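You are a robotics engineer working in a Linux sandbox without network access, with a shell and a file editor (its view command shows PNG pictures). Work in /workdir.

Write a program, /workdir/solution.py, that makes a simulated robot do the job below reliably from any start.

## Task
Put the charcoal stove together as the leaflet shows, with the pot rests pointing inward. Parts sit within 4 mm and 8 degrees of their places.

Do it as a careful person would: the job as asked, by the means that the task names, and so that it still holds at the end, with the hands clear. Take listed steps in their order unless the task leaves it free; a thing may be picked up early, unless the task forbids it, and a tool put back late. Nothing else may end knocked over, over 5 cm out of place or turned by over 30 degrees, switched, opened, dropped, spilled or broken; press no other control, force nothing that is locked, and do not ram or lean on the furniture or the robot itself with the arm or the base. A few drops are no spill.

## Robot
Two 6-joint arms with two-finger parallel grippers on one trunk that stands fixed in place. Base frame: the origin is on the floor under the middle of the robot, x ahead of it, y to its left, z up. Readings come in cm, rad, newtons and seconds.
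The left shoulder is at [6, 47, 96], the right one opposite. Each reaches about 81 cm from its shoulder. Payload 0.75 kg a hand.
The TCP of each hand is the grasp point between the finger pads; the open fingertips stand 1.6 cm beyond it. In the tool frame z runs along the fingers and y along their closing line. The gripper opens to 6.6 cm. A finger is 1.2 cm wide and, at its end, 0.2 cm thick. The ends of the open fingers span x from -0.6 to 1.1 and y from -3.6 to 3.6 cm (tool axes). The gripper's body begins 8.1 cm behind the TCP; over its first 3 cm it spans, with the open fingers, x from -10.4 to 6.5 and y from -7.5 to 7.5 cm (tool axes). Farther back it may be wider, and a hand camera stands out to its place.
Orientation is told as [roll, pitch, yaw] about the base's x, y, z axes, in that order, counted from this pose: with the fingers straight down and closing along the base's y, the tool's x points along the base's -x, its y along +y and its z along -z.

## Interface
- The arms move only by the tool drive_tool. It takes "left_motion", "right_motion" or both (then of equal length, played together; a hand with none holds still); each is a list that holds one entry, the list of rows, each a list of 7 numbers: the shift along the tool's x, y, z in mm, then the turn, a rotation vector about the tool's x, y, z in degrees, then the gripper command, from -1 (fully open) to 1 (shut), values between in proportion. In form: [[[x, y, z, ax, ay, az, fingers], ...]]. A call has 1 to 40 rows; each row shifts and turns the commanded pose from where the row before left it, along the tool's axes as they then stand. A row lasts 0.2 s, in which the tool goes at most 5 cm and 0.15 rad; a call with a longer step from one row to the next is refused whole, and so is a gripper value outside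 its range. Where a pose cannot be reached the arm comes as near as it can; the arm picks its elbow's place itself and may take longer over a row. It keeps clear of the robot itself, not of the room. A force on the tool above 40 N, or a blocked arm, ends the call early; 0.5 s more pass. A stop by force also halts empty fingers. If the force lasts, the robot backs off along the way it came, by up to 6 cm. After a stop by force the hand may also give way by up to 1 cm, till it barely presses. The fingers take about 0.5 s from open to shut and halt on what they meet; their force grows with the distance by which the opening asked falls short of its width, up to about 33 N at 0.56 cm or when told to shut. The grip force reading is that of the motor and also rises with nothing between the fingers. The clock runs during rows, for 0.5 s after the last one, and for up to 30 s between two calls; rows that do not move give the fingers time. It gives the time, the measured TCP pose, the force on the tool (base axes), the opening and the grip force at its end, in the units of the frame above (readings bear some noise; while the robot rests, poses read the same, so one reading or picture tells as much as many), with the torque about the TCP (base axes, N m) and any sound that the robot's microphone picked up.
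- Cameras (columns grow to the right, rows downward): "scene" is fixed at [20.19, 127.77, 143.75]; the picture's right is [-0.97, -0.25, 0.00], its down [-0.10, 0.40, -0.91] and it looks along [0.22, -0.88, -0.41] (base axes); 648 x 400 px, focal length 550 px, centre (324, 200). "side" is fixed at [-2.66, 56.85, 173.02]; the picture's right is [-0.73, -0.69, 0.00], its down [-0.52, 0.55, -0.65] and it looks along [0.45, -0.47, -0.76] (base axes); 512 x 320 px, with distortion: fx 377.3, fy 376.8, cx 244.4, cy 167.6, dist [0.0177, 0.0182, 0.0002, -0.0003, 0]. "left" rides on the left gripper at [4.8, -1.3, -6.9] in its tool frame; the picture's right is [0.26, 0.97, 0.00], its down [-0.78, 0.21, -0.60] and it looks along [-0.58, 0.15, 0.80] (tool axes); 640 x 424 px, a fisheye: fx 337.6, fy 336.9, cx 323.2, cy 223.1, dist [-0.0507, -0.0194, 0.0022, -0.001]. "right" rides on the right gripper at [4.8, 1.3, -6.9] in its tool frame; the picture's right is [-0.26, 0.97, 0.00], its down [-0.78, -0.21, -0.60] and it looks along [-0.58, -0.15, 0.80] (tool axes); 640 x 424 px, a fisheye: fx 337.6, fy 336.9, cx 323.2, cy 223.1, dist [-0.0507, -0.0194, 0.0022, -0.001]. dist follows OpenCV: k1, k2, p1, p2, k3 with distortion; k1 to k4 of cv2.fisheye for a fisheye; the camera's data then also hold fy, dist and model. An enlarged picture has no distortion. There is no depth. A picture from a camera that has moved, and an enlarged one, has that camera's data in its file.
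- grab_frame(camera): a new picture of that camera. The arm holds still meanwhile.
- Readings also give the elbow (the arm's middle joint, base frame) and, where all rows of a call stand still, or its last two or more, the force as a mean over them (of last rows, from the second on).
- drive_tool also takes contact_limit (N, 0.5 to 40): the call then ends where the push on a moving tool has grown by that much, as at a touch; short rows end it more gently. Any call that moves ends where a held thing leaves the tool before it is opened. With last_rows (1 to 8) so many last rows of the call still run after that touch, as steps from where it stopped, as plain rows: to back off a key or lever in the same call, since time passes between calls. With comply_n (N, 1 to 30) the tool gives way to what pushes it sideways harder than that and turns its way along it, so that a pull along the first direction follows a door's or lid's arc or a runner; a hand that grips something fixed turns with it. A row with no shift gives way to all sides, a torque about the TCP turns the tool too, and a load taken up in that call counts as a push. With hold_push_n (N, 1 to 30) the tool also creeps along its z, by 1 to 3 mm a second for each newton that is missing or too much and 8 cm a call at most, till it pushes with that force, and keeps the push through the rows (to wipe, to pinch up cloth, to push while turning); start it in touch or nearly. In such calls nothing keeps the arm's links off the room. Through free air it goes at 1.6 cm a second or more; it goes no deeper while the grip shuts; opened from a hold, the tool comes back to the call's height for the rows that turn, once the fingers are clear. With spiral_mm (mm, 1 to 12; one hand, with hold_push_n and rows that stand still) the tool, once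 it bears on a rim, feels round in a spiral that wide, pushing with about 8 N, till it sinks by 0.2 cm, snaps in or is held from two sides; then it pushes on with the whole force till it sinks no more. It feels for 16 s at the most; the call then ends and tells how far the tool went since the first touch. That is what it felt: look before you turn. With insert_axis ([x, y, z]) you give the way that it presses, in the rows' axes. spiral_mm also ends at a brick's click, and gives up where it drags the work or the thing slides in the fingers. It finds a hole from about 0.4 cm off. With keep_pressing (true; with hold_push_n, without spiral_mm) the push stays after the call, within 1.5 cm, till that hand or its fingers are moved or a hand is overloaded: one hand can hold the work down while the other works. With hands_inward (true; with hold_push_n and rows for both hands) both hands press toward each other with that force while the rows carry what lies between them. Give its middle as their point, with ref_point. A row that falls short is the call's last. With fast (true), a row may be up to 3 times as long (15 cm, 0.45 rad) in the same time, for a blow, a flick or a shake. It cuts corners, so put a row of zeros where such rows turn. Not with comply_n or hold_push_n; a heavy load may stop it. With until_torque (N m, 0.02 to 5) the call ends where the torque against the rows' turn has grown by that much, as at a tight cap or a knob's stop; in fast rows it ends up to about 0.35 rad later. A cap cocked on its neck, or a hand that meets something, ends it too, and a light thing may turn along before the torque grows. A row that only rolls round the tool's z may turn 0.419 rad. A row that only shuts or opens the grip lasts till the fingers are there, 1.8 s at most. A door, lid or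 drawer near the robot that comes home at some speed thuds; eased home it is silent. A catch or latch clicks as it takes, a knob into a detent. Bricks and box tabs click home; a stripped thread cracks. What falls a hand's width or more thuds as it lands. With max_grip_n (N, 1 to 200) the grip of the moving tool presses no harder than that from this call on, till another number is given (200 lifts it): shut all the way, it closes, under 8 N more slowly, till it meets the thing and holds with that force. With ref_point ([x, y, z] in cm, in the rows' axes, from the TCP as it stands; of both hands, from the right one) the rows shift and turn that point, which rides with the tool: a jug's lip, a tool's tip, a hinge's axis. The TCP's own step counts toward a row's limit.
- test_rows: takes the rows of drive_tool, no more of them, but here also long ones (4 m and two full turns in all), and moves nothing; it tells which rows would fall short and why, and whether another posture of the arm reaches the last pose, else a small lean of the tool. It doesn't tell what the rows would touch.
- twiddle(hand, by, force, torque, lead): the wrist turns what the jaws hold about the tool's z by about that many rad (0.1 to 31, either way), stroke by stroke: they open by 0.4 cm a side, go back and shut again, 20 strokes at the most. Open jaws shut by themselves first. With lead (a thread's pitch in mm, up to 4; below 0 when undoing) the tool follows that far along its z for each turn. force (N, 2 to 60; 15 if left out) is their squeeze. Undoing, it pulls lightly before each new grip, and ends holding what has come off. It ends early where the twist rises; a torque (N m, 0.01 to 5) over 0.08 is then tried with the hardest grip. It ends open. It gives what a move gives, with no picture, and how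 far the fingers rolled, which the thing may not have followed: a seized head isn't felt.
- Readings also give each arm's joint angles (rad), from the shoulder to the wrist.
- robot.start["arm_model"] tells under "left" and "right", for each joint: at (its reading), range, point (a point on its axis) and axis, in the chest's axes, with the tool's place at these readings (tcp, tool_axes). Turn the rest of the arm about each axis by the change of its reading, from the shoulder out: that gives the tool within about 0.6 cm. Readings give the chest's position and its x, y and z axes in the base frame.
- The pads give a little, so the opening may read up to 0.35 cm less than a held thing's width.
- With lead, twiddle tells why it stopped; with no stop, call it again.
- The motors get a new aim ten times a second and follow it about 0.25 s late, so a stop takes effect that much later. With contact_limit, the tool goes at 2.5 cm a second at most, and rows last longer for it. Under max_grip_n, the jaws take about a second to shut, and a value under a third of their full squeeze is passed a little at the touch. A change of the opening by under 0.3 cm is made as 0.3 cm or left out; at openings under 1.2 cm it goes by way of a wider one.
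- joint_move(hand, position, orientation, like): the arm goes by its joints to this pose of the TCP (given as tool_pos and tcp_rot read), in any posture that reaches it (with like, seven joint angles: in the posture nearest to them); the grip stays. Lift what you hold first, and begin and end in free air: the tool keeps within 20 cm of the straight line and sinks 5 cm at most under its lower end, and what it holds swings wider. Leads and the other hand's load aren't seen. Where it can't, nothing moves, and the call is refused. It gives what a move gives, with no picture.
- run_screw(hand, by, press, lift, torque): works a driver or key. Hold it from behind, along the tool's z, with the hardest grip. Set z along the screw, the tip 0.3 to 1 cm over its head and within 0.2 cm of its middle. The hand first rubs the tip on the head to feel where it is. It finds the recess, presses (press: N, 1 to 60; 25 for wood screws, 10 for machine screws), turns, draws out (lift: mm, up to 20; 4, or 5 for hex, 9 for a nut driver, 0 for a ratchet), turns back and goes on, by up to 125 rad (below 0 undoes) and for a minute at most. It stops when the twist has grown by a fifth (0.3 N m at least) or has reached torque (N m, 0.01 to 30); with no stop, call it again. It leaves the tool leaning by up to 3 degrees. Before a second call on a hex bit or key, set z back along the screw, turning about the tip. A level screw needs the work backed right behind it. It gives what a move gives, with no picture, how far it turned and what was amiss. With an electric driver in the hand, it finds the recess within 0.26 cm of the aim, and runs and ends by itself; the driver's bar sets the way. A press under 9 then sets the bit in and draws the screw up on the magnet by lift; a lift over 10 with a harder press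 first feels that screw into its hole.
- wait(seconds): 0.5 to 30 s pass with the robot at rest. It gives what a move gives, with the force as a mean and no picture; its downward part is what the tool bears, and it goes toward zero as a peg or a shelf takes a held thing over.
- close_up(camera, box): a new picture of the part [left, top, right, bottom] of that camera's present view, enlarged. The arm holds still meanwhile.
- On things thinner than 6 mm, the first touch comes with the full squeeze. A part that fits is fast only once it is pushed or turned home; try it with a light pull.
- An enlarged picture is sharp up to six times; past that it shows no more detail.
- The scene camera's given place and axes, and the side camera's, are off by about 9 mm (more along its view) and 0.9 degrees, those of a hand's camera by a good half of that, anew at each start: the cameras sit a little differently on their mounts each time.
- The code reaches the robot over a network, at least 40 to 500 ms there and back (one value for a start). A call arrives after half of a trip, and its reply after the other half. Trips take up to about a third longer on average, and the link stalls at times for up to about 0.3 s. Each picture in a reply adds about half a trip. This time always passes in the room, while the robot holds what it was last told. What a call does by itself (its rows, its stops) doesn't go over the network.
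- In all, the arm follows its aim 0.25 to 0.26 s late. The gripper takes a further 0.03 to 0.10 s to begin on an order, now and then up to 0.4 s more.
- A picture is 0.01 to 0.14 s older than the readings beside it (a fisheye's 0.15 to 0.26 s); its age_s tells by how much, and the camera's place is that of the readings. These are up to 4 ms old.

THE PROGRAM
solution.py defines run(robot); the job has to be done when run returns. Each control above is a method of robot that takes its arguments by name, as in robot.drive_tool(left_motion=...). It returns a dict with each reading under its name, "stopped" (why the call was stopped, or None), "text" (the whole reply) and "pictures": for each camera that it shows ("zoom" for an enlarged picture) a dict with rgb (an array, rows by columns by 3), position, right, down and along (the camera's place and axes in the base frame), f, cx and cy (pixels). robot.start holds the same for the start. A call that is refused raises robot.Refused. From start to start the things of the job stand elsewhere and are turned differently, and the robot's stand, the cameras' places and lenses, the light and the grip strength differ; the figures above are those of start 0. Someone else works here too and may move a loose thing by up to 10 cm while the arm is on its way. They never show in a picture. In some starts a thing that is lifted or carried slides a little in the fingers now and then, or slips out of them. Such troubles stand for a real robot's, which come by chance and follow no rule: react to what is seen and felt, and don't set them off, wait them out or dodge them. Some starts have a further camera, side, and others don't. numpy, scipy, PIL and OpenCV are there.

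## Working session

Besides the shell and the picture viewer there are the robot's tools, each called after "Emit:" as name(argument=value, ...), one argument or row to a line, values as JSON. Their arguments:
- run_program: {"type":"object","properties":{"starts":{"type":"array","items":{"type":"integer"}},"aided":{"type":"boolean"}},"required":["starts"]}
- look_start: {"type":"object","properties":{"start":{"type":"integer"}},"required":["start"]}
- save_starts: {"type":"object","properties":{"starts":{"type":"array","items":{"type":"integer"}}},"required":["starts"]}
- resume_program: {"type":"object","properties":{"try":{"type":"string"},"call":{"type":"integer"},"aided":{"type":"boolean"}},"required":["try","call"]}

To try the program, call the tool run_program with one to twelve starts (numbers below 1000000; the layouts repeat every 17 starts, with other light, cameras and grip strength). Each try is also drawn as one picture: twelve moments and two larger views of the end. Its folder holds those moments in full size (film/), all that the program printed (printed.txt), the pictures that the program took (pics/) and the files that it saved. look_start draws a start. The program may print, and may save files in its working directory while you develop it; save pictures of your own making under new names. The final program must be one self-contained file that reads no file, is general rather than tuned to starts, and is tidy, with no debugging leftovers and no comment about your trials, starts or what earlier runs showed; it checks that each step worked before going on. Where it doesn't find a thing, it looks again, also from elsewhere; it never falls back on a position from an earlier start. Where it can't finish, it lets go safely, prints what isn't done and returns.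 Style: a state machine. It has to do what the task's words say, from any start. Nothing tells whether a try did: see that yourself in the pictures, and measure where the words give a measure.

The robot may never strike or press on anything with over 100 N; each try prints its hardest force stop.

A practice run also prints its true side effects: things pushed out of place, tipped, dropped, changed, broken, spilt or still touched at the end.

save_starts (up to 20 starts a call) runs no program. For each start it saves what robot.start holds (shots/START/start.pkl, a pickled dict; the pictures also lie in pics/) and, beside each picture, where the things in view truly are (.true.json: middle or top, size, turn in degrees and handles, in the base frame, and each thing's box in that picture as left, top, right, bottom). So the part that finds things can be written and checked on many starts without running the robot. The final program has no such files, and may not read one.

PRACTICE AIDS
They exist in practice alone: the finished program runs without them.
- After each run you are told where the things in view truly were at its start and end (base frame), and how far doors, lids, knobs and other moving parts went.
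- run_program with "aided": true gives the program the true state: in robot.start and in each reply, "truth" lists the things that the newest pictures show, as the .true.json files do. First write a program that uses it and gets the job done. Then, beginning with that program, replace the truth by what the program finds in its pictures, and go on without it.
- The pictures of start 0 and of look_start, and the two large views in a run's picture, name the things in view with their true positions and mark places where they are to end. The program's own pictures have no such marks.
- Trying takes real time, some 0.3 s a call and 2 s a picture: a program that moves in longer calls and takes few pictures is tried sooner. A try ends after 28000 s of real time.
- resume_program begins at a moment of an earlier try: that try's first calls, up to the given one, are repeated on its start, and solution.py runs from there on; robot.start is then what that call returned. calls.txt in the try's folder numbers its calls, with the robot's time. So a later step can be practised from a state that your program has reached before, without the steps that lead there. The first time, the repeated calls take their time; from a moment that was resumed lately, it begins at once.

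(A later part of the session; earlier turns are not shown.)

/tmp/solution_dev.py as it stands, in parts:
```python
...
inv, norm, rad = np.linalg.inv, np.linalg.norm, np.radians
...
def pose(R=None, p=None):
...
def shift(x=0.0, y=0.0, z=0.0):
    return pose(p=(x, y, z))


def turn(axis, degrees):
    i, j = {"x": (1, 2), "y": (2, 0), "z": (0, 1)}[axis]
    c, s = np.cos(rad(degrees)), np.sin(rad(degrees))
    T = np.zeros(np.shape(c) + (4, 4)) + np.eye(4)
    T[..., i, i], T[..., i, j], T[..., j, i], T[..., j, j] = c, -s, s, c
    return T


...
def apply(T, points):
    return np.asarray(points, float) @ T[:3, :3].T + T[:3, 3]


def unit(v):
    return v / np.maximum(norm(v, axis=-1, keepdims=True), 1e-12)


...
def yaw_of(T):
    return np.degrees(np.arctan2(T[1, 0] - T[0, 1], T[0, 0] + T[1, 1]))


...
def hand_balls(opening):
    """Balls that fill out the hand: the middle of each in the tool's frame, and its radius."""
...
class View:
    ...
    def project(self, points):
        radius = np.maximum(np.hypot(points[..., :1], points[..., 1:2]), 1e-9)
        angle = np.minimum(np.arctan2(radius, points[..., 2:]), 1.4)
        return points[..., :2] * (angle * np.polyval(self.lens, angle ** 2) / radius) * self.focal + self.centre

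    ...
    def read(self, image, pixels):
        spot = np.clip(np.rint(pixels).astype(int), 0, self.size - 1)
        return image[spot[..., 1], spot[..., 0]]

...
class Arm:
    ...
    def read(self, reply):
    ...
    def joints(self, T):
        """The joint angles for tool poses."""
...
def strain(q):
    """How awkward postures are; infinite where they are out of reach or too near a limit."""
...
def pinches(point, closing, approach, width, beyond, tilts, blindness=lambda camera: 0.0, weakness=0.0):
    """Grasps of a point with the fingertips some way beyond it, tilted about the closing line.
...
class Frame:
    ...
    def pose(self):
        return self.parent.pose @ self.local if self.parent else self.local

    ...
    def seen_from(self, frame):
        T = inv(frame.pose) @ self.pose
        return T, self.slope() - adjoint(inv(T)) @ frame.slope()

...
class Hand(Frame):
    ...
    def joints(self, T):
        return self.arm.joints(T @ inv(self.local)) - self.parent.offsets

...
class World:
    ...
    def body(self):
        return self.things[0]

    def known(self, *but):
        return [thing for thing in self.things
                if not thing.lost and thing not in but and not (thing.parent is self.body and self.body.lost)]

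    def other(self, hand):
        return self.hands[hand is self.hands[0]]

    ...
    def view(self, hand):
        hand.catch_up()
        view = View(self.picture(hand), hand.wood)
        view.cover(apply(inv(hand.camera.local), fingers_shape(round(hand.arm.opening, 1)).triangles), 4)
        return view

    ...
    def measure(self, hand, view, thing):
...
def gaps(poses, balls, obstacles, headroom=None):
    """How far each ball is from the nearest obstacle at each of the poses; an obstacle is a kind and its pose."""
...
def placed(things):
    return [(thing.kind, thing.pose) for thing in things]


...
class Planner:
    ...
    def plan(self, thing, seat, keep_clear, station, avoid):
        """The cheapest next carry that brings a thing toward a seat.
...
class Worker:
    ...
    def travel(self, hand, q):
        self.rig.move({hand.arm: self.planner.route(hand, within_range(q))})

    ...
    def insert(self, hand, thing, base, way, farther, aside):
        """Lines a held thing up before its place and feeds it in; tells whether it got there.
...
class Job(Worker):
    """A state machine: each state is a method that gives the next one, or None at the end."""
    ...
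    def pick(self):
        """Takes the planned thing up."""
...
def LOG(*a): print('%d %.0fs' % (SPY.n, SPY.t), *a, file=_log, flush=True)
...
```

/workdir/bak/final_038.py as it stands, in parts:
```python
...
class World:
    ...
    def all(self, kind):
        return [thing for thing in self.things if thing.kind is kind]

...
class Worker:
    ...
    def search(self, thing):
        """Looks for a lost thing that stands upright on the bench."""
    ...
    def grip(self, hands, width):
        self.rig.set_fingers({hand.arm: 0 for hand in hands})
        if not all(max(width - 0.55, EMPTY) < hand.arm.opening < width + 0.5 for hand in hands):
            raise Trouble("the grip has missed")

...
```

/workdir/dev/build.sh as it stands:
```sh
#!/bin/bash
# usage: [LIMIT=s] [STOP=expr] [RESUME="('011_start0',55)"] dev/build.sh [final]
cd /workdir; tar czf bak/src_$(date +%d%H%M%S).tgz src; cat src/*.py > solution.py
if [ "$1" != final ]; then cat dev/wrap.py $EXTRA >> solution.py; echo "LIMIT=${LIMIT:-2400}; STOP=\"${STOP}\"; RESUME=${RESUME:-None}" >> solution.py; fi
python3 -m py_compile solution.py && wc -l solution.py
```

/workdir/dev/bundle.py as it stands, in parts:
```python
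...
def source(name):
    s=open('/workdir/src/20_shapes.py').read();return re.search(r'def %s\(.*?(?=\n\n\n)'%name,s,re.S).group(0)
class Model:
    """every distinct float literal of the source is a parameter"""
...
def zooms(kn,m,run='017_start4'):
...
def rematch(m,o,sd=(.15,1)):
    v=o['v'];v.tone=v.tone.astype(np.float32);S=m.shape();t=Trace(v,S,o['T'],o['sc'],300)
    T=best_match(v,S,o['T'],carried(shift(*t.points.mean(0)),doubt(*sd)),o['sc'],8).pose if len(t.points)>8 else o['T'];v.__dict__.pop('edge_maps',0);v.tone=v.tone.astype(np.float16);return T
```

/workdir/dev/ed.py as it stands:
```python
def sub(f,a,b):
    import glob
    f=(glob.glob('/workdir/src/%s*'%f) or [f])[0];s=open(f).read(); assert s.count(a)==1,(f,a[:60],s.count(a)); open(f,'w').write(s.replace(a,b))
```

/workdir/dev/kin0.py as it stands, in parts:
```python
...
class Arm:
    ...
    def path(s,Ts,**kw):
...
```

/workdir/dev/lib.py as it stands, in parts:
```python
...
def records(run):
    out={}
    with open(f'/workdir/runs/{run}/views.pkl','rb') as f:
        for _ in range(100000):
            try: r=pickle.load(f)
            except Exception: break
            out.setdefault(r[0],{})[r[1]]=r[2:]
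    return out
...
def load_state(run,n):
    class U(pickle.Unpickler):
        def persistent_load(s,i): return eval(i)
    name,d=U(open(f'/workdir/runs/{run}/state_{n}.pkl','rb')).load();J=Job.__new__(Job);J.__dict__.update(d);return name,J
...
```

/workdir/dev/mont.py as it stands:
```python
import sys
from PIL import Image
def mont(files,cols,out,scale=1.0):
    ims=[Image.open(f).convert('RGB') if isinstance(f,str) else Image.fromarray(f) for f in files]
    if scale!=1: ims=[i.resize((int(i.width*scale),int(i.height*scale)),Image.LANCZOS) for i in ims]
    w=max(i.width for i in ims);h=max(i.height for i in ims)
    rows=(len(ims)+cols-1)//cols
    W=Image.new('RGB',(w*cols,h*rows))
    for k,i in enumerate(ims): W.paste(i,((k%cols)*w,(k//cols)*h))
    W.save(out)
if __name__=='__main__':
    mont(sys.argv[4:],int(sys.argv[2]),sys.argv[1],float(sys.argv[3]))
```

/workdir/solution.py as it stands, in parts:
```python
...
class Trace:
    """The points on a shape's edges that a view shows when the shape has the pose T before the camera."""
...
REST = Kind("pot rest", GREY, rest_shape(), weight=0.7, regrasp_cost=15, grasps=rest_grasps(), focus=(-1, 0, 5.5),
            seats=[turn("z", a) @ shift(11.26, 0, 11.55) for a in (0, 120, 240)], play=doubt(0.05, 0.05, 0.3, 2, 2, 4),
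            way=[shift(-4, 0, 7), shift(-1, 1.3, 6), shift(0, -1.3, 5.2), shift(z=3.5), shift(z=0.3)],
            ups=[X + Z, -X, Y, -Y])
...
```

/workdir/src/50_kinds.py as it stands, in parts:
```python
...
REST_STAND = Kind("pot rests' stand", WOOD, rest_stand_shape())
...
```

```bash
cd /workdir; cat > dev/x_rest.py <<'E'
_choose = Job.choose
def choose(J):
    W = J.world; out = open('close.pkl', 'wb')
    def shot(h, x, p, r):
        v = W.view(h); W.measure(h, v, x); P = apply(inv(h.camera.pose) @ x.pose, p); c = v.project(P); s = max(53, r * 337 / norm(P)) * np.ones(2)
        c = np.clip(c, s + 1, v.size - s - 1)
        pic = SPY.close_up(camera=h.name, box=np.r_[c - s, c + s].round().astype(int).tolist())['pictures']['zoom']
        pickle.dump((SPY.n, x.kind.name, pic, v.pose, [(y.kind.name, y is x, y.seen_from(h.camera)[0]) for y in W.known()]), out); out.flush(); LOG('SHOT', x.kind.name, inv(x.seen_from(h.camera)[0])[:3, 3])
    _choose(J); J.pick(); h, x = J.plan.hand, J.plan.thing
    shot(h, x, (0, 0, 4), 2); shot(h, x, (-2.4, 0, 6), 3.4)
    J.travel(h, h.joints(shift(40, -15, 104) @ turn('y', 180 - 20)))
    g = W.other(h); point = apply(x.pose, (-2.4, 0, 3.6)); eye = g.camera.local[:3, 3]
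    for side in (Y, unit(np.array([0.5, 1, .3])), unit(np.array([-.4, 1, .5]))):
        for d in (20,):
            T = np.array([shift(*point) @ turn('z', az) @ turn('y', 180 - tilt) @ turn('z', roll) @ shift(*-eye - d * unit(np.array([-.36, -.07 * g.arm.sign, 1])))
                          for tilt in (40, 55, 70, 85, 100) for az in range(0, 360, 10) for roll in range(0, 360, 30)])
            q = g.joints(T); e = unit(T[:, :3, :3] @ eye + T[:, :3, 3] - point)
            cost = strain(q) + 10 * norm(e - side, axis=1) + 99 * (gaps(T, hand_balls(6.6), placed(W.known()), W.headroom).min(1) < 4)
            LOG('cost', cost.min()); J.travel(g, q[cost.argmin()]); shot(g, x, (-2.4, 0, 3.6), 5.5)
Job.choose = choose
E
LIMIT=900 RESUME="('039_start67',446)" EXTRA=dev/x_rest.py dev/build.sh; python3 - <<'E'
import pickle
f=open('/workdir/runs/039_start67/state_446.pkl','rb');print(f.read(200)[:80])
E
```

```text
2572 solution.py
b'\x80\x04\x95\x95\x1a\x00\x00\x00\x00\x00\x00\x8c\x06choose\x94}\x94(\x8c\x03rig\x94\x8c\x03Rig\x94Q)\x81\x94}\x94(\x8c\x05robot\x94N\x8c\x04arms\x94]\x94(\x8c\x03Arm\x94Q)\x81\x94}\x94(\x8c\x04name'
```

Emit:
resume_program(
  try="039_start67",
  call=446,
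  aided=true,
)

```text
start 67: the program ran to its end; ended at 992 s after 123 calls; force stops 0; side effects: none; picture: runs/040_start67/film.png
truly, at the start (base frame, cm): ash pan middle [38.5, -9.5, 75.2], turned 6.0 degrees; air shutter middle [42.0, -30.0, 78.9], turned -90.0 degrees; cast grate middle [35.8, 14.4, 75.2], turned 142.0 degrees; clay lining middle [67.8, 26.9, 77.8], turned -92.0 degrees; clay lining middle [60.0, 37.8, 77.8], turned -84.0 degrees; clay lining middle [46.7, 56.0, 77.8], turned 22.0 degrees; pot rest middle [58.4, -19.0, 78.5], turned 0.0 degrees; pot rest middle [58.4, -25.0, 78.5], turned 0.0 degrees; pot rest middle [58.4, -31.0, 78.5], turned 0.0 degrees; stove body middle [58.5, 5.0, 81.3], turned -90.0 degrees
truly, at the end (base frame, cm): ash pan middle [32.5, -8.3, 77.4], turned -91.0 degrees; air shutter middle [27.5, -8.0, 79.9], turned -91.0 degrees; cast grate middle [40.0, -8.5, 83.2], turned 89.0 degrees; clay lining middle [43.0, -14.0, 86.4], turned -62.0 degrees; clay lining middle [33.6, -8.2, 86.4], turned 179.0 degrees; clay lining middle [43.2, -2.6, 86.4], turned 61.0 degrees; pot rest middle [58.4, -19.0, 78.5], turned 0.0 degrees; pot rest middle [35.8, -0.8, 88.7], turned 119.0 degrees; pot rest middle [50.5, -22.7, 74.6], turned 58.0 degrees
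Not fitted: pot rest, pot rest
```

```bash
cd /workdir; cp bak/final_038.py solution.py; grep -E "STATE|SHOT|cost|TROUBLE|!!|CRASH|fingers" runs/040_start67/log.txt | head -40; grep -c . runs/040_start67/log.txt; cat > dev/r_zoom.py <<'E'
from bundle import *
m=Model(source('rest_shape'),('6.4',),.1)
obs=zooms('pot rest',m,'040_start67');print(len(obs),[ (o['tag'],inv(o['T'])[:3,3].round(1),o['v'].rgb.shape) for o in obs])
ims=[]
for o in obs[:6]:
    T=rematch(m,o,(.5,4)) if o['n']>463 else o['T'];v=o['v'];v.tone=v.tone.astype(np.float32);im=(255*(v.rgb/255)**.6).astype(np.uint8).copy()
    for u,w in np.rint(Trace(v,REST.shape,T,o['sc'],150).pixels).astype(int): cv2.circle(im,(int(u),int(w)),1,(255,0,0),-1)
    ims.append(im)
mont(ims,3,'/workdir/pics/a.png')
E
timeout 300 dev/py r_zoom.py
```

```text
446 0s STATE choose (518 real 1 cpu)
446 0s STATE pick (518 real 1 cpu) pot rest right to body [ 9.  0. 15.] cost 1.4 at [ 58.7 -31.2  78.2] tilt 22 [-1.4  0.   6.8]
447 802s   fingers [('r', 3.6, 3.59, 0.0)]
459 825s   fingers [('r', 0.0, 1.13, 33.2)]
463 827s SHOT pot rest [ 0.72 -0.54 14.66]
465 827s SHOT pot rest [ 0.73 -0.55 14.66]
466 838s cost 0.7300664635680759
469 844s SHOT pot rest [ -0.43 -19.08   1.37]
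469 844s cost 1.2218871395368618
472 853s SHOT pot rest [-11.29 -16.91  -1.54]
472 853s cost 0.3960860108047646
475 862s SHOT pot rest [ -3.08 -16.89  13.81]
475 862s STATE put (569 real 3 cpu)
566 980s TROUBLE the pot rest doesn't go in
567 982s   fingers [('r', 2.23, 2.24, 0.0)]
223
5 [('z463', array([ 0.7, -0.6, 14.7]), (640, 640, 3)), ('z465', array([ 0.7, -0.5, 14.7]), (640, 640, 3)), ('z469', array([ -0.4, -19.1,   1.4]), (640, 640, 3)), ('z472', array([-11.3, -16.9,  -1.5]), (640, 640, 3)), ('z475', array([ -3.1, -16.9,  13.8]), (640, 640, 3))]
```

View /workdir/pics/a.png

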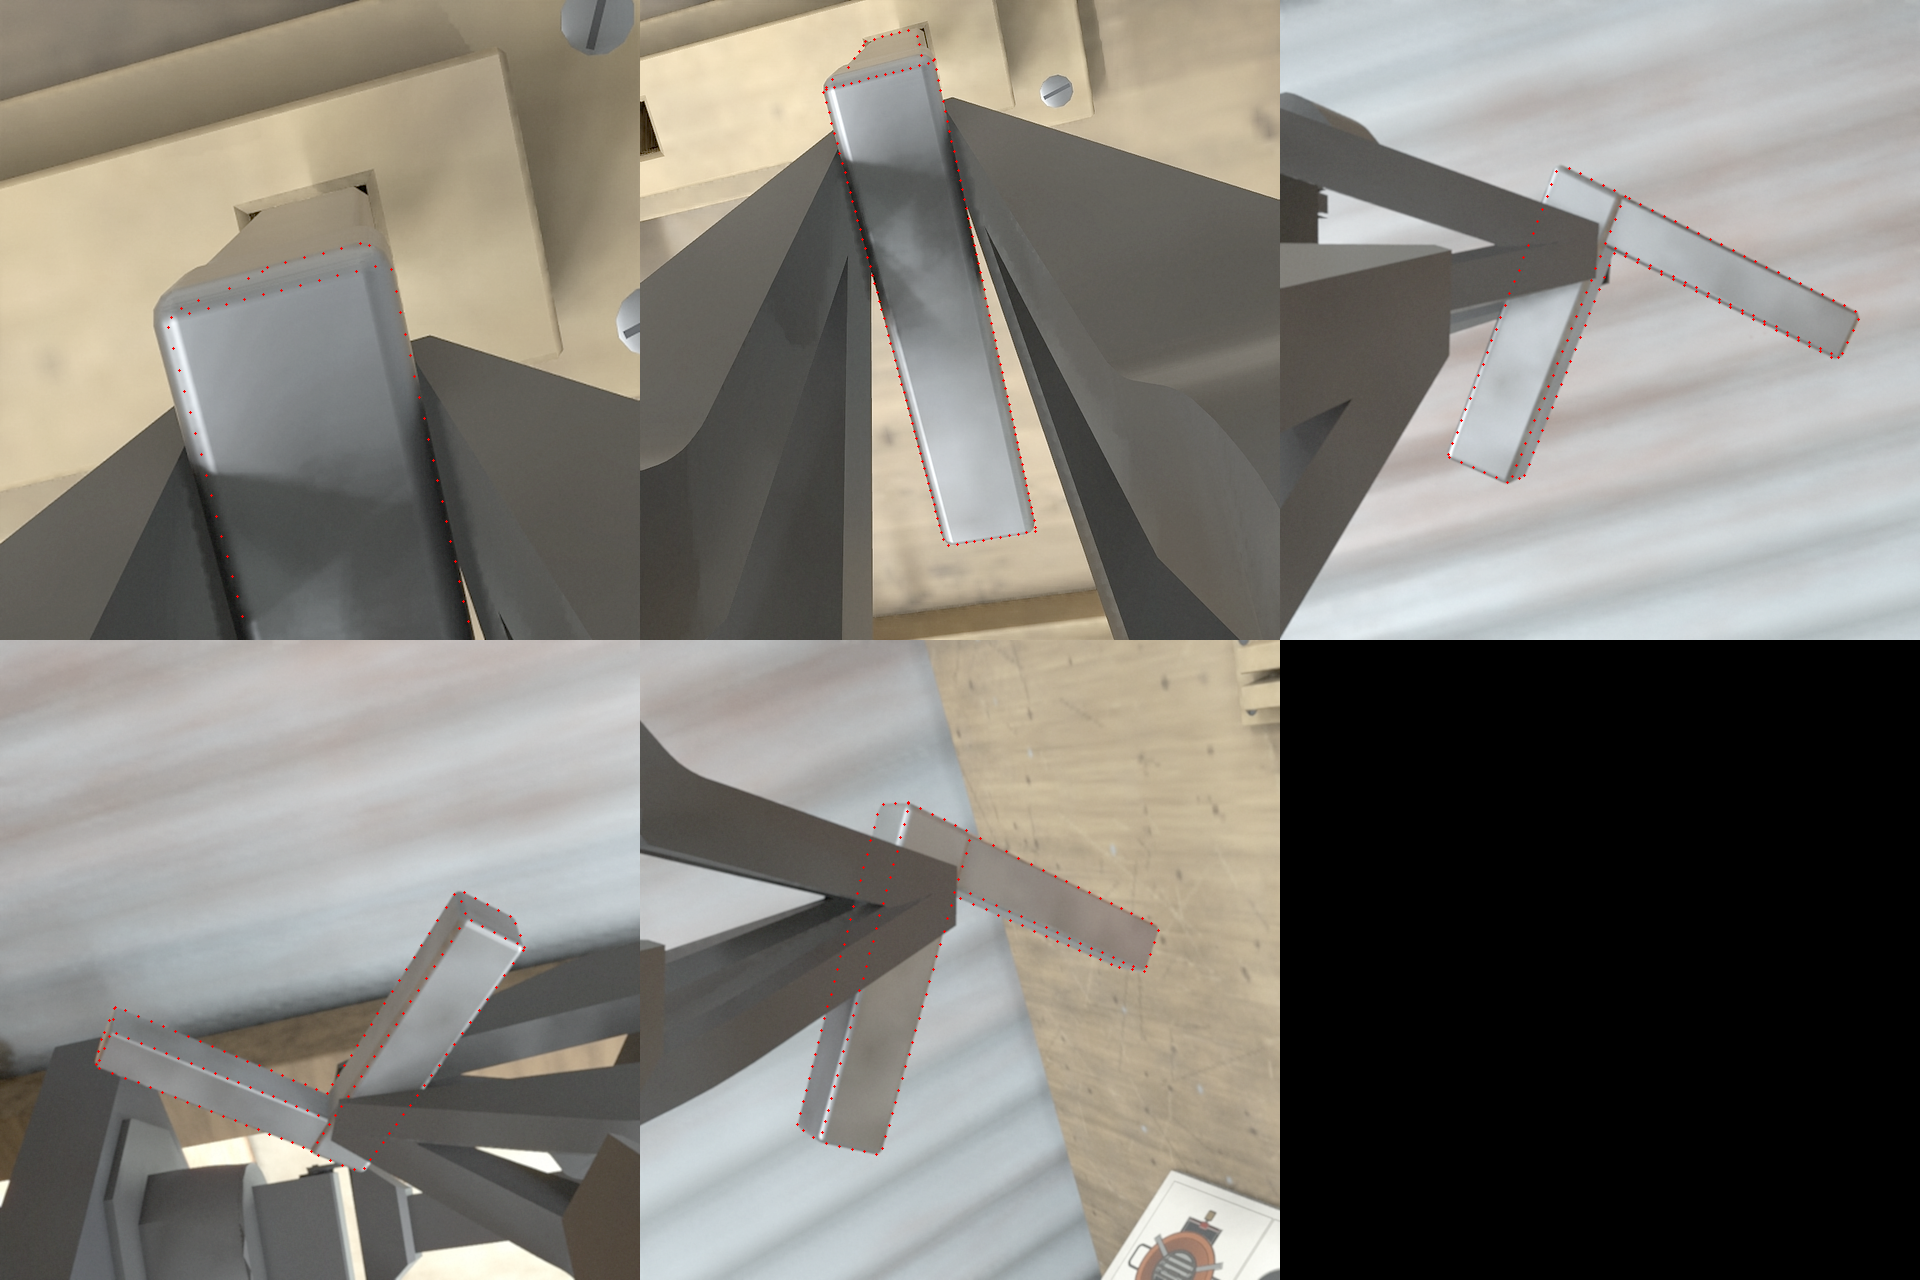

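```bash
cd /workdir; cat > dev/r_stat.py <<'E'
"""rest insertions: camera place in the rest's frame against the number of calls"""
from lib import *
import re
rows=[]
for d in sorted(glob.glob('/workdir/runs/0[2-9]*/log.txt')):
    run=d.split('/')[-2]
    if run<sys.argv[1]: continue
    L=open(d).read().split('\n');S=[(i,l) for i,l in enumerate(L) if ' STATE ' in l]
    for k,(i,l) in enumerate(S[:-2]):
        if 'STATE pick' in l and 'pot rest' in l and 'to body' in l and 'STATE put' in S[k+1][1]:
            n=int(S[k+1][1].split()[0])
            try: name,J=load_state(run,n)
            except Exception as e: continue
            p=J.plan;cam=apply(p.grasp,(4.8,0,-6.9));seat=round(yaw_of(p.way[-1])/120)%3
            rows.append((round(cam[0],1),round(cam[2]),run,seat,p.hand.name[0],int(S[k+2][1].split()[0])-n,S[k+2][1].split()[3],round(p.cost,1),J.world.body.pose[:2,3].round()))
import collections
G=collections.defaultdict(list)
for r in rows: G[r[:2]].append(r)
for g in sorted(G): print(g,len(G[g]),' '.join('%d%s%d%s'%(r[3],r[4],r[5],'' if r[6]=='check' else '!') for r in G[g]))
E
timeout 550 dev/py r_stat.py 026; cat src/75_station.py
```

```text
(np.float64(-2.5), 15) 3 1r18 1r25 0r22
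(np.float64(-1.0), 15) 12 1r21 0r44 0r60 0r25 0r26 1r21 0r30 1r23 1r29 1r35 0r20 0r98!
(np.float64(-0.8), 15) 1 1r33
(np.float64(0.7), 15) 15 0r18 0r32 1r2! 1r43 0r22 0r18 1r21 1r21 0r92 0r20 1r27 0r24 0r38 1r51 0r98!
(np.float64(2.0), 14) 1 2r18
(np.float64(2.3), 15) 19 2r25 1r19 2r28 1r19 1r27 2r22 2r20 2r20 2r23 2r28 0r20 0r18 1r35 2r24 0r24 0r26 1r35 2r20 1r21
(np.float64(3.8), 14) 17 2r22 0r22 2r18 0r20 0r22 2r20 2r18 2r20 2r18 2r24 1r21 2r18 2r18 0r18 2r18 2r18 2r24
(np.float64(5.1), 13) 2 1r19 1r23


# ---------------------------------------------------------------- where the body should stand

MIRROR = np.diag([1.0, -1, 1, 1])


@functools.cache
def seat_tools(kind, seat):
    """The tool's ways to a seat that pass the parts fitted before, in the body's frame; the cost and grasp of each."""
    fitted = [(BODY, np.eye(4))] + [(other, T) for other in LEAFLET[:LEAFLET.index(kind) + 1] for T in other.seats
                                    if T is not kind.seats[seat]]
    tools = tools_along(kind.seats[seat] @ kind.way @ kind.twins[:, None], kind.grasps)
    cost = crowding(tools, open_balls(kind.widths)[:, None], fitted).max(-1) + kind.blindness
    total = cost + kind.weakness + 2 * slant_cost(tools)
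    good = np.nonzero(total < total.min() + 6.5)
    return tools[good], cost[good], good[1]


def work_cost(planner, stations, kinds):
    """How hard it is to fill the free seats of these kinds with the body at each of the stations."""
    world, total = planner.world, np.zeros(len(stations))
    for kind in kinds:
        starts, table = [planner.pick_costs(thing) for thing in world.loose(kind)], []
        for seat in world.free_seats(kind):
            tools, cost, grasps = seat_tools(kind, seat)
            ends = cost + np.concatenate([np.stack([reach_cost(hand, some[:, None, None] @ tools)
                                                    for hand in world.hands], axis=1)
                                          for some in np.array_split(stations, 10)])
            regrasp = kind.regrasp_cost * (3 - 2 * np.eye(2)) + ends.min(2)[..., None]
            table.append([np.minimum((start[:, grasps] + ends).min((1, 2)), (start.min(1) + regrasp).min((1, 2)))
                          .clip(0, 50) for start in np.minimum(starts, 25)])
        total += np.min([sum(row[k] for row, k in zip(table, order))
                         for order in itertools.permutations(range(len(table)))], axis=0)
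    return total


def handle_holds(planner, way):
    """The cost of carrying the body along a way, and each hand's grasp of a handle."""
    world, total, holds = planner.world, 0.0, {}
    for hand in world.hands:
        grasps = BODY.grasps if world.body.pose[1, 1] * hand.arm.sign < 0 else MIRROR @ BODY.grasps @ MIRROR
        cost = planner.effort(hand, way[None, ::-1], grasps, BODY.widths, [])[0] + BODY.weakness
        cost += np.max([crowding(way[0] @ grasps @ blend(shift(), STAND_OFF, t), open_balls(BODY.widths),
                                 placed(world.known())) for t in np.linspace(0, 1, 4)], axis=0)
        total, holds[hand] = total + cost.min(), grasps[cost.argmin()]
    return total, holds


def way_to_station(planner, kinds):
    """The body's way to where the seats of these kinds are in good reach, or None if it may as well stay."""
    world, here = planner.world, planner.world.body.pose
    spots = np.mgrid[36:52:2, -8:9:2, 0:1].reshape(3, -1).T
    spots = apply(world.bench.pose, spots[KDTree(world.off_bench).query(spots)[0] > 12])
    stations = np.array([here] + [shift(*spot) @ turn("z", yaw_of(here) + yaw)
                                  for spot in spots for yaw in range(-63, 64, 9)])
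    cost = work_cost(planner, stations, kinds)
    cost[1:] += [3 + 0.2 * norm((T - here)[:3, 3]) + 0.03 * angle_between(T, here) for T in stations[1:]]
    found = [(cost[0], None)]
    for k in np.argsort(cost)[:60]:
        way = np.array([blend(here, stations[k], t) for t in np.linspace(0, 1, 5)])
        blocking = in_the_way(world, [(BODY, T) for T in way])
        if all(thing.kind in LEAFLET for thing in blocking):
            found.append((cost[k] + 4 * len(blocking) + 0.35 * handle_holds(planner, way)[0], way))
    return min(found, key=first)[1]


def in_the_way(world, swept):
    """The things on the bench that these shapes would come too near."""
    tree = KDTree(footprint(swept))
    return [thing for thing in world.known(world.body)
            if thing.parent is not world.body and tree.query(footprint(placed([thing])))[0].min() < 1.8]
```

```bash
cd /workdir; cat dev/p_st.py; echo ----; cat dev/p_plan.py | head -50; echo ----; grep -n "def strain" -A14 src/40_arm.py; ls runs/*/state_*.pkl | sed 's/.*runs.//;s/\/.*//' | uniq | tr '\n' ' '
```

```text
from p_plan import *
W=true_world(0)
def costs(S): return np.array([(reach_cost(W.hands[k is LINING],S[:,None,None]@seat_tools(k,s)[0])+seat_tools(k,s)[1]).min(1) for k in (LINING,REST) for s in range(3)]).T.clip(0,40)
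for x in (34,36,38,40,42,44):
    for yaws in (range(-28,29,7),range(-70,-29,8),range(30,71,8)):
        C=[(y,a) for y in range(-10,13,2) for a in yaws];S=np.array([shift(x,y,74)@turn('z',a) for y,a in C]);c=costs(S);i=c.sum(1).argmin()
        print(x,C[i],c[i].round(1))
for s in range(17):
    W=true_world(s);print(s,W.body.pose[:2,3],[(x.kind.name[:1],*x.middle[:2].round().astype(int).tolist(),round(yaw_of(x.pose))) for x in W.things if x.kind in(LINING,GRATE,PAN)])
----
import os;os.environ['OPENBLAS_NUM_THREADS']='1'
from lib import *
def true_world(s):
    class R: start=pickle.load(open(f'/workdir/shots/{s}/start.pkl','rb'))
    rig=Rig(R);W=World(R,rig.arms);W.bench.local=shift(z=74);W.things=[]
    def add(k,T): x=Thing(k,W.bench);x.local=T;x.lost=False;W.things.insert(0 if k is BODY else 99,x)
    tr=truth(s)
    for t in tr:
        n=t['name'];P=shift(*t['centre'][:2]);y=t.get('yaw',t.get('turn',t.get('yaw_deg',0)))
        if n=='stove body': add(BODY,P@shift(.5))
        if n=='clay lining': add(LINING,P@turn('z',y)@shift(-6.8))
        if n=='cast grate': add(GRATE,P@turn('z',y+90))
        if n=='ash pan': add(PAN,P@turn('z',y+90))
        if n=='air shutter': add(SHUTTER,P@shift(z=1.2));add(SHUTTER_STAND,P)
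        if n=='pot rest': add(REST,P@shift(2.6,0,1.17))
    add(REST_STAND,shift(*np.mean([x.local[:2,3] for x in W.all(REST)],0)))
    S=W.SEARCHED;W.off_bench=S[(S[:,0]<W.body.pose[0,3]-32.5)|(S[:,0]>70)&(S[:,1]<0)]
    H=S[(abs(S-(46,3,0))<(16,58,1)).all(1)];W.on_bench=H[KDTree(W.off_bench).query(H)[0]>6]
    W.fence=ConvexHull(np.r_[W.on_bench[:,:2],footprint(placed(W.known())),[h.arm.shoulder[:2] for h in W.hands]]).equations
    return W
def shuffle(W,seed):
    r=np.random.default_rng(seed)
    for x in W.things:
        if x.kind in (LINING,GRATE,PAN):
            for _ in range(300):
                T=shift(*x.middle[:2]+r.normal(size=2)*5)@turn('z',r.uniform(0,360))@x.kind.lies[0]
                p=apply(T,x.kind.points)[:,:2];m=p.mean(0)
                if KDTree(footprint(placed(W.known(x)))).query(p)[0].min()>2 and W.body.pose[0,3]-23<m[0]<70 and m[1]<55 and (m[1]>10 or m[0]<64) and min(norm(m-(6,47)),norm(m-(6,-47)))<66: x.local=T;break
def dry(s,drop=None):
    W=true_world(s%17)
    if s>16: shuffle(W,s)
    W.fence=ConvexHull(np.r_[W.on_bench[:,:2],footprint(placed(W.known())),[h.arm.shoulder[:2] for h in W.hands]]).equations
    W.robot.Refused=KeyError;J=Job(W.robot);J.world=J.planner.world=W;out=[];t=time.time()
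    for _ in range(26):
        st=J.choose()
        if st==J.review: break
        if st is None: out.append('FAIL'+str([(x.kind.name,x.middle.round()[:2].tolist(),round(yaw_of(x.pose))) for k in LEAFLET for x in W.loose(k)][:1]));break
        if st==J.move_body: way=J.body_way;hc=handle_holds(J.planner,way)[0];W.body.local=shift(z=-74)@way[-1];J.body_placed=True;J.body_way=None;out.append('B(%.0f,%.0f,%.0f)%.0f'%(*way[-1][:2,3],yaw_of(way[-1]),hc));continue
        if st==J.shove: p=J.plan;p.thing.local=blend(p.thing.local,p.way[0],.7);out.append("SHOVE%.0f"%p.cost);continue
        p=J.plan;x=p.thing;out.append(f"{x.kind.name.split()[-1][0]}{p.hand.name[0].upper()}{p.cost:.0f}"+('' if p.base is W.body else '*(%.0f,%.0f%s)'%(*apply(p.way[-1],x.kind.middle)[:2],' %d'%norm(x.kind.lies[:,2,:3]-p.way[-1][2,:3],axis=1).argmin())))
        if drop and drop(W,x,out): continue
        x.parent,x.local=p.base,p.way[-1]
        if drop and x.strayed and p.base is W.body: break
        if p.base is W.body: x.seat,x.local=nearest_seat(x)
    else: out.append('LOOP')
    print(s,*out,'%.0fs'%(time.time()-t),flush=True);return J
if __name__=='__main__':
    for s in map(int,sys.argv[1:]): dry(s)
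----
124:def strain(q):
125-    """How awkward postures are; infinite where they are out of reach or too near a limit."""
126-    room = np.minimum(q - JOINT_RANGE[0], JOINT_RANGE[1] - q).min(-1)
127-    elbow, wrist = q[..., 2] - ELBOW_OFFSET, q[..., 4]
128-    cost = (8 * np.maximum(0.7 - elbow, 0) + 8 * np.maximum(0.45 - wrist, 0) + 4 * np.maximum(0.25 - room, 0)
129-            + 0.15 * q[..., 3] ** 2)
130-    return np.where((room > 0.08) & (elbow > 0.3) & (wrist > 0.15) & (abs(q[..., 3]) < 2.2), cost, np.inf)
131-
132-
133-class Rig:
134-    """Drives both arms."""
135-
136-    def __init__(self, robot):
137-        self.robot = robot
138-        self.arms = [Arm(name, robot.start) for name in ("right", "left")]
011_start1 012_start1 012_start4 013_start1 013_start13 013_start4 013_start9 014_start1 014_start3 014_start4 014_start9 017_start4 018_start4 019_start0 019_start1 019_start3 019_start9 020_start3 021_start3 022_start11 022_start15 022_start17 022_start18 022_start3 022_start8 023_start19 023_start20 023_start21 023_start23 023_start24 023_start27 024_start23 024_start24 024_start27 025_start15 025_start19 025_start20 025_start21 025_start23 025_start27 026_start15 026_start19 026_start25 026_start26 026_start28 026_start29 026_start30 026_start31 026_start32 026_start33 027_start12 027_start3 029_start38 029_start41 030_start34 030_start35 030_start38 030_start42 032_start44 032_start47 033_start44 033_start46 033_start49 035_start19 035_start33 035_start42 035_start53 036_start19 036_start33 036_start42 036_start53 037_start19 037_start33 037_start42 037_start53 039_start60 039_start67 040_start67 
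```

```bash
cd /workdir; python3 - <<'E'
s=open('dev/p_plan.py').read()
s=s.replace("""{p.cost:.0f}"+(""","""{p.cost:.0f}"+('[%.0f]'%apply(p.grasp,(4.8,0,-6.9))[0] if x.kind is REST else '')+(""")
open('dev/p_plan.py','w').write(s)
E
(timeout 500 dev/py p_plan.py 0 1 2 3 4 5 6 7 8 > /tmp/a0.txt &  timeout 500 dev/py p_plan.py 9 10 11 12 13 14 15 16 > /tmp/a1.txt; wait); cat /tmp/a0.txt /tmp/a1.txt
cat > /tmp/e.py <<'E'
import sys;sys.path.insert(0,'/workdir/dev')
from ed import sub
sub('50','''    """The camera sees the socket only from outside the peg."""
    def blindness(camera):
        return 6.0 * (camera[0] < 0) + 100 * max(camera[2] - 0.3, 0) ** 2

    grasps = []
    for x in (-0.7, -2.4):
        grasps += pinches((x, 0, 5.85), Y, -Z, 1.2, 0.5, range(-40, 51, 10), blindness, -x / 2)
''','''    """The camera sees the peg's tip and the socket only from well outside the peg."""
    def blindness(x, camera):
        return 3 * np.clip(2 - x - camera @ (4.45, 0, -8), 0, 3)

    grasps = []
    for x in (-0.5, -2.4):
        grasps += pinches((x, 0, 5.85), Y, -Z, 1.2, 0.5, range(-40, 51, 10), functools.partial(blindness, x), -x / 2)
''')
E
python3 /tmp/e.py
```

```text
0 pR1 sR1 gL8*(37,20 0) B(38,-4,36)5 gL0 lL3 lL5 lL10 rR0[2] rR1[2] rR3[-1] 17s
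1 pR0 sR1 B(36,-4,36)1 gL0 lL3 lL6 lL9 rR0[4] rR0[4] rR2[-1] 17s
2 pR2 sR1 B(38,-6,-45)3 gL2 lL4 lL6 lL8 rR0[2] rR1[1] rR3[-1] 10s
3 gR10*(44,-54 0) pR1 sR1 B(38,-6,-45)1 gR0 lL3 lL7 lL7 rR0[4] rR1[1] rR2[-1] 12s
4 pR0 sR1 B(36,-4,-45)1 gL1 lL3 lL6 lL7 rR0[4] rR1[4] rR2[-1] 9s
5 gR10*(44,-54 0) pR0 sR1 B(38,-6,-45)1 gR0 lL3 lL6 lL9 rR0[4] rR1[1] rR2[-1] 13s
6 gL9*(31,21 0) pR2 sR1 B(36,-4,36)1 gL0 lL3 lL6 lL9 rR0[4] rR0[2] rR2[-1] 17s
7 gL9*(32,48 0) pR2 sR1 B(36,-2,36)1 gL0 lL3 lL5 lL9 rR0[4] rR2[2] rR3[-1] 14s
8 gR9*(46,-52 0) pR16*(32,-14 0) pL0 sR1 B(36,-8,-45)1 gR0 lL3 lL8 lL14*(56,18 0) lL6 rR0[4] rR0[4] rR1[1] 18s
9 pR0 sR1 B(36,-4,36)1 gL0 lL4 lL6 lL9 rR0[4] rR0[4] rR2[-1] 18s
10 gR9*(34,-50 0) pR1 sR1 B(36,-4,-36)1 gR0 lL3 lL5 lL8 rR0[4] rR1[1] rR2[-1] 16s
11 pR1 sR3 B(38,-4,-36)2 gL1 lL3 lL6 lL7 rR0[2] rR3[1] rR4[-1] 9s
12 pR1 sR1 B(36,-6,-45)1 gL1 lL3 lL6 lL9 rR0[4] rR0[4] rR1[1] 16s
13 pR1 sR1 B(36,-4,36)1 gL0 lL3 lL5 lL9 rR0[4] rR0[4] rR2[-1] 16s
14 gL8*(31,21 0) pR7 sR1 B(36,-4,36)1 gL0 lL3 lL6 lL9 rR0[4] rR0[4] rR2[-1] 19s
15 gR10*(56,-54 0) pR0 sR1 B(44,-8,18)5 gR0 lL4 lL7 lL19*(40,20 0) lR11 rR1[2] rR3[1] rR6[-1] 21s
16 gL9*(40,26 0) pR1 sR3 B(38,-4,-36)2 gL1 lL3 lL5 lL15*(61,32 0) lL7 rR0[2] rR3[1] rR4[-1] 15s
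```

```bash
cd /workdir; (timeout 500 dev/py p_plan.py 0 1 2 3 4 5 6 7 8 > /tmp/b0.txt &  timeout 500 dev/py p_plan.py 9 10 11 12 13 14 15 16 > /tmp/b1.txt; wait); cat /tmp/b0.txt /tmp/b1.txt
```

```text
0 pR1 sR1 gL8*(36,24 0) B(38,0,45)5 gL0 lL3 lL5 lL8 rR2[4] rR4[-9] rR4[4] 14s
1 pR0 sR1 B(40,-4,45)1 gL1 lL3 lL6 lL9 rR0[4] rR1[5] rR5[-9] 14s
2 pR2 sR1 B(38,-6,-45)3 gL2 lL4 lL6 lL8 rR1[2] rR1[2] rR8[-8] 8s
3 gR10*(44,-54 0) pR1 sR1 B(38,-6,-45)1 gR0 lL3 lL7 lL7 rR0[4] rR1[2] rR6[1] 10s
4 pR0 sR1 B(36,-4,45)3 gL0 lL3 lL6 lL8 rR0[4] rR1[2] rR4[-9] 14s
5 gR10*(44,-54 0) pR0 sR1 B(38,-6,-45)1 gR0 lL3 lL6 lL9 rR0[4] rR1[2] rR6[1] 13s
6 gL9*(31,24 0) pR2 sR1 B(36,2,54)4 gL0 lL3 lL5 lL5 rR1[5] rR3[4] rR4[-9] 10s
7 gL9*(32,48 0) pR2 sR1 B(36,-2,45)3 gL0 lL3 lL6 lL8 rR0[4] rR1[5] rR4[-9] 13s
8 gR9*(46,-52 0) pR16*(32,-14 0) pL0 sR1 B(36,-8,-45)1 gR0 lL3 lL8 lL14*(56,18 0) lL6 rR0[4] rR0[4] rR4[1] 18s
9 pR0 sR1 B(36,-2,45)3 gL0 lL4 lL6 lL8 rR0[4] rR1[5] rR4[-9] 16s
10 gR9*(34,-50 0) pR1 sR1 B(36,-4,-36)1 gR0 lL3 lL5 lL8 rR0[2] rR1[2] rR4[-9] 16s
11 pR1 sR3 B(38,-4,-36)2 gL1 lL3 lL6 lL7 rR0[2] rR3[2] rR6[-9] 8s
12 pR1 sR1 B(36,-4,-45)1 gL1 lL3 lL6 lL8 rR0[4] rR1[2] rR4[-9] 13s
13 pR1 sR1 B(36,-4,36)1 gL0 lL3 lL5 lL9 rR0[4] rR1[2] rR4[-9] 16s
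14 gL8*(31,21 0) pR7 sR1 B(36,-2,45)3 gL0 lL3 lL6 lL8 rR0[4] rR1[5] rR4[-9] 15s
15 gR10*(56,-54 0) pR0 sR1 B(44,-8,-18)4 gR0 lL3 lL16*(59,27 0) lL6 lL17*(42,18 0) lR8 rR1[2] rR4[-9] rR5[-9] 21s
16 gL9*(40,26 0) pR1 sR3 B(38,-4,-36)2 gL1 lL3 lL5 lL15*(61,32 0) lL7 rR0[2] rR3[2] rR6[-9] 16s
```

```bash
cd /workdir; tar xzf bak/src_01171252.tgz -C /tmp src/50_kinds.py; cp /tmp/src/50_kinds.py src/50_kinds.py; cat src/*.py | diff - bak/final_038.py && echo "src = final_038"; cat > dev/r_drift.py <<'E'
"""rests picked from the stand: estimated pitch and height in the room at each look before the grip, and grip after"""
from lib import *
import re
rows=[]
for d in sorted(glob.glob('/workdir/runs/0[2-9]*/log.txt')):
    run=d.split('/')[-2]
    if run<sys.argv[1]: continue
    L=open(d).read().split('\n');S=[(i,l) for i,l in enumerate(L) if ' STATE ' in l];R=None
    for k,(i,l) in enumerate(S[:-2]):
        if 'STATE pick' in l and 'pot rest' in l and 'to body' in l and 'STATE put' in S[k+1][1]:
            n0,n1=int(l.split()[0]),int(S[k+1][1].split()[0])
            try: name,J=load_state(run,n0);R=R or records(run)
            except Exception as e: continue
            x=[t for t in J.world.all(REST) if norm(t.middle-np.array(re.search(r'at \[(.*?)\]',l)[1].split(),float))<.3]
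            if not x or getattr(x[0].parent,'kind',0) is not REST_STAND: continue
            x=x[0];p=load_state(run,n1)[1].plan;cam=apply(p.grasp,(4.8,0,-6.9));out=[]
            for n in range(n0+1,n1+1):
                if n in R and 'after' in R[n]:
                    h,op,c,H,things=R[n]['after'];T=min((H@c@t for kk,r,t in things if kk=='pot rest'),key=lambda T:norm((T-x.pose)[:2,3]))
                    out.append(np.degrees(np.arcsin(T[2,0])))
            g=[re.search(r'grip(\[.*\])',q)[1] for q in L[i:S[k+2][0]] if 'grip[' in q]
            rows.append((round(cam[0],1),run,'%.1f>'%np.degrees(np.arcsin(x.pose[2,0])),np.round(out,1),g[0],g[3],int(S[k+2][1].split()[0])-n1))
for r in sorted(rows,key=lambda r:r[0]): print(*r)
E
timeout 550 dev/py r_drift.py 026
```

```text
src = final_038Traceback (most recent call last):
  File "/workdir/dev/r_drift.py", line 22, in <module>
    rows.append((round(cam[0],1),run,'%.1f>'%np.degrees(np.arcsin(x.pose[2,0])),np.round(out,1),g[0],g[3],int(S[k+2][1].split()[0])-n1))
                                                                                                     ~^^^
IndexError: list index out of range
```

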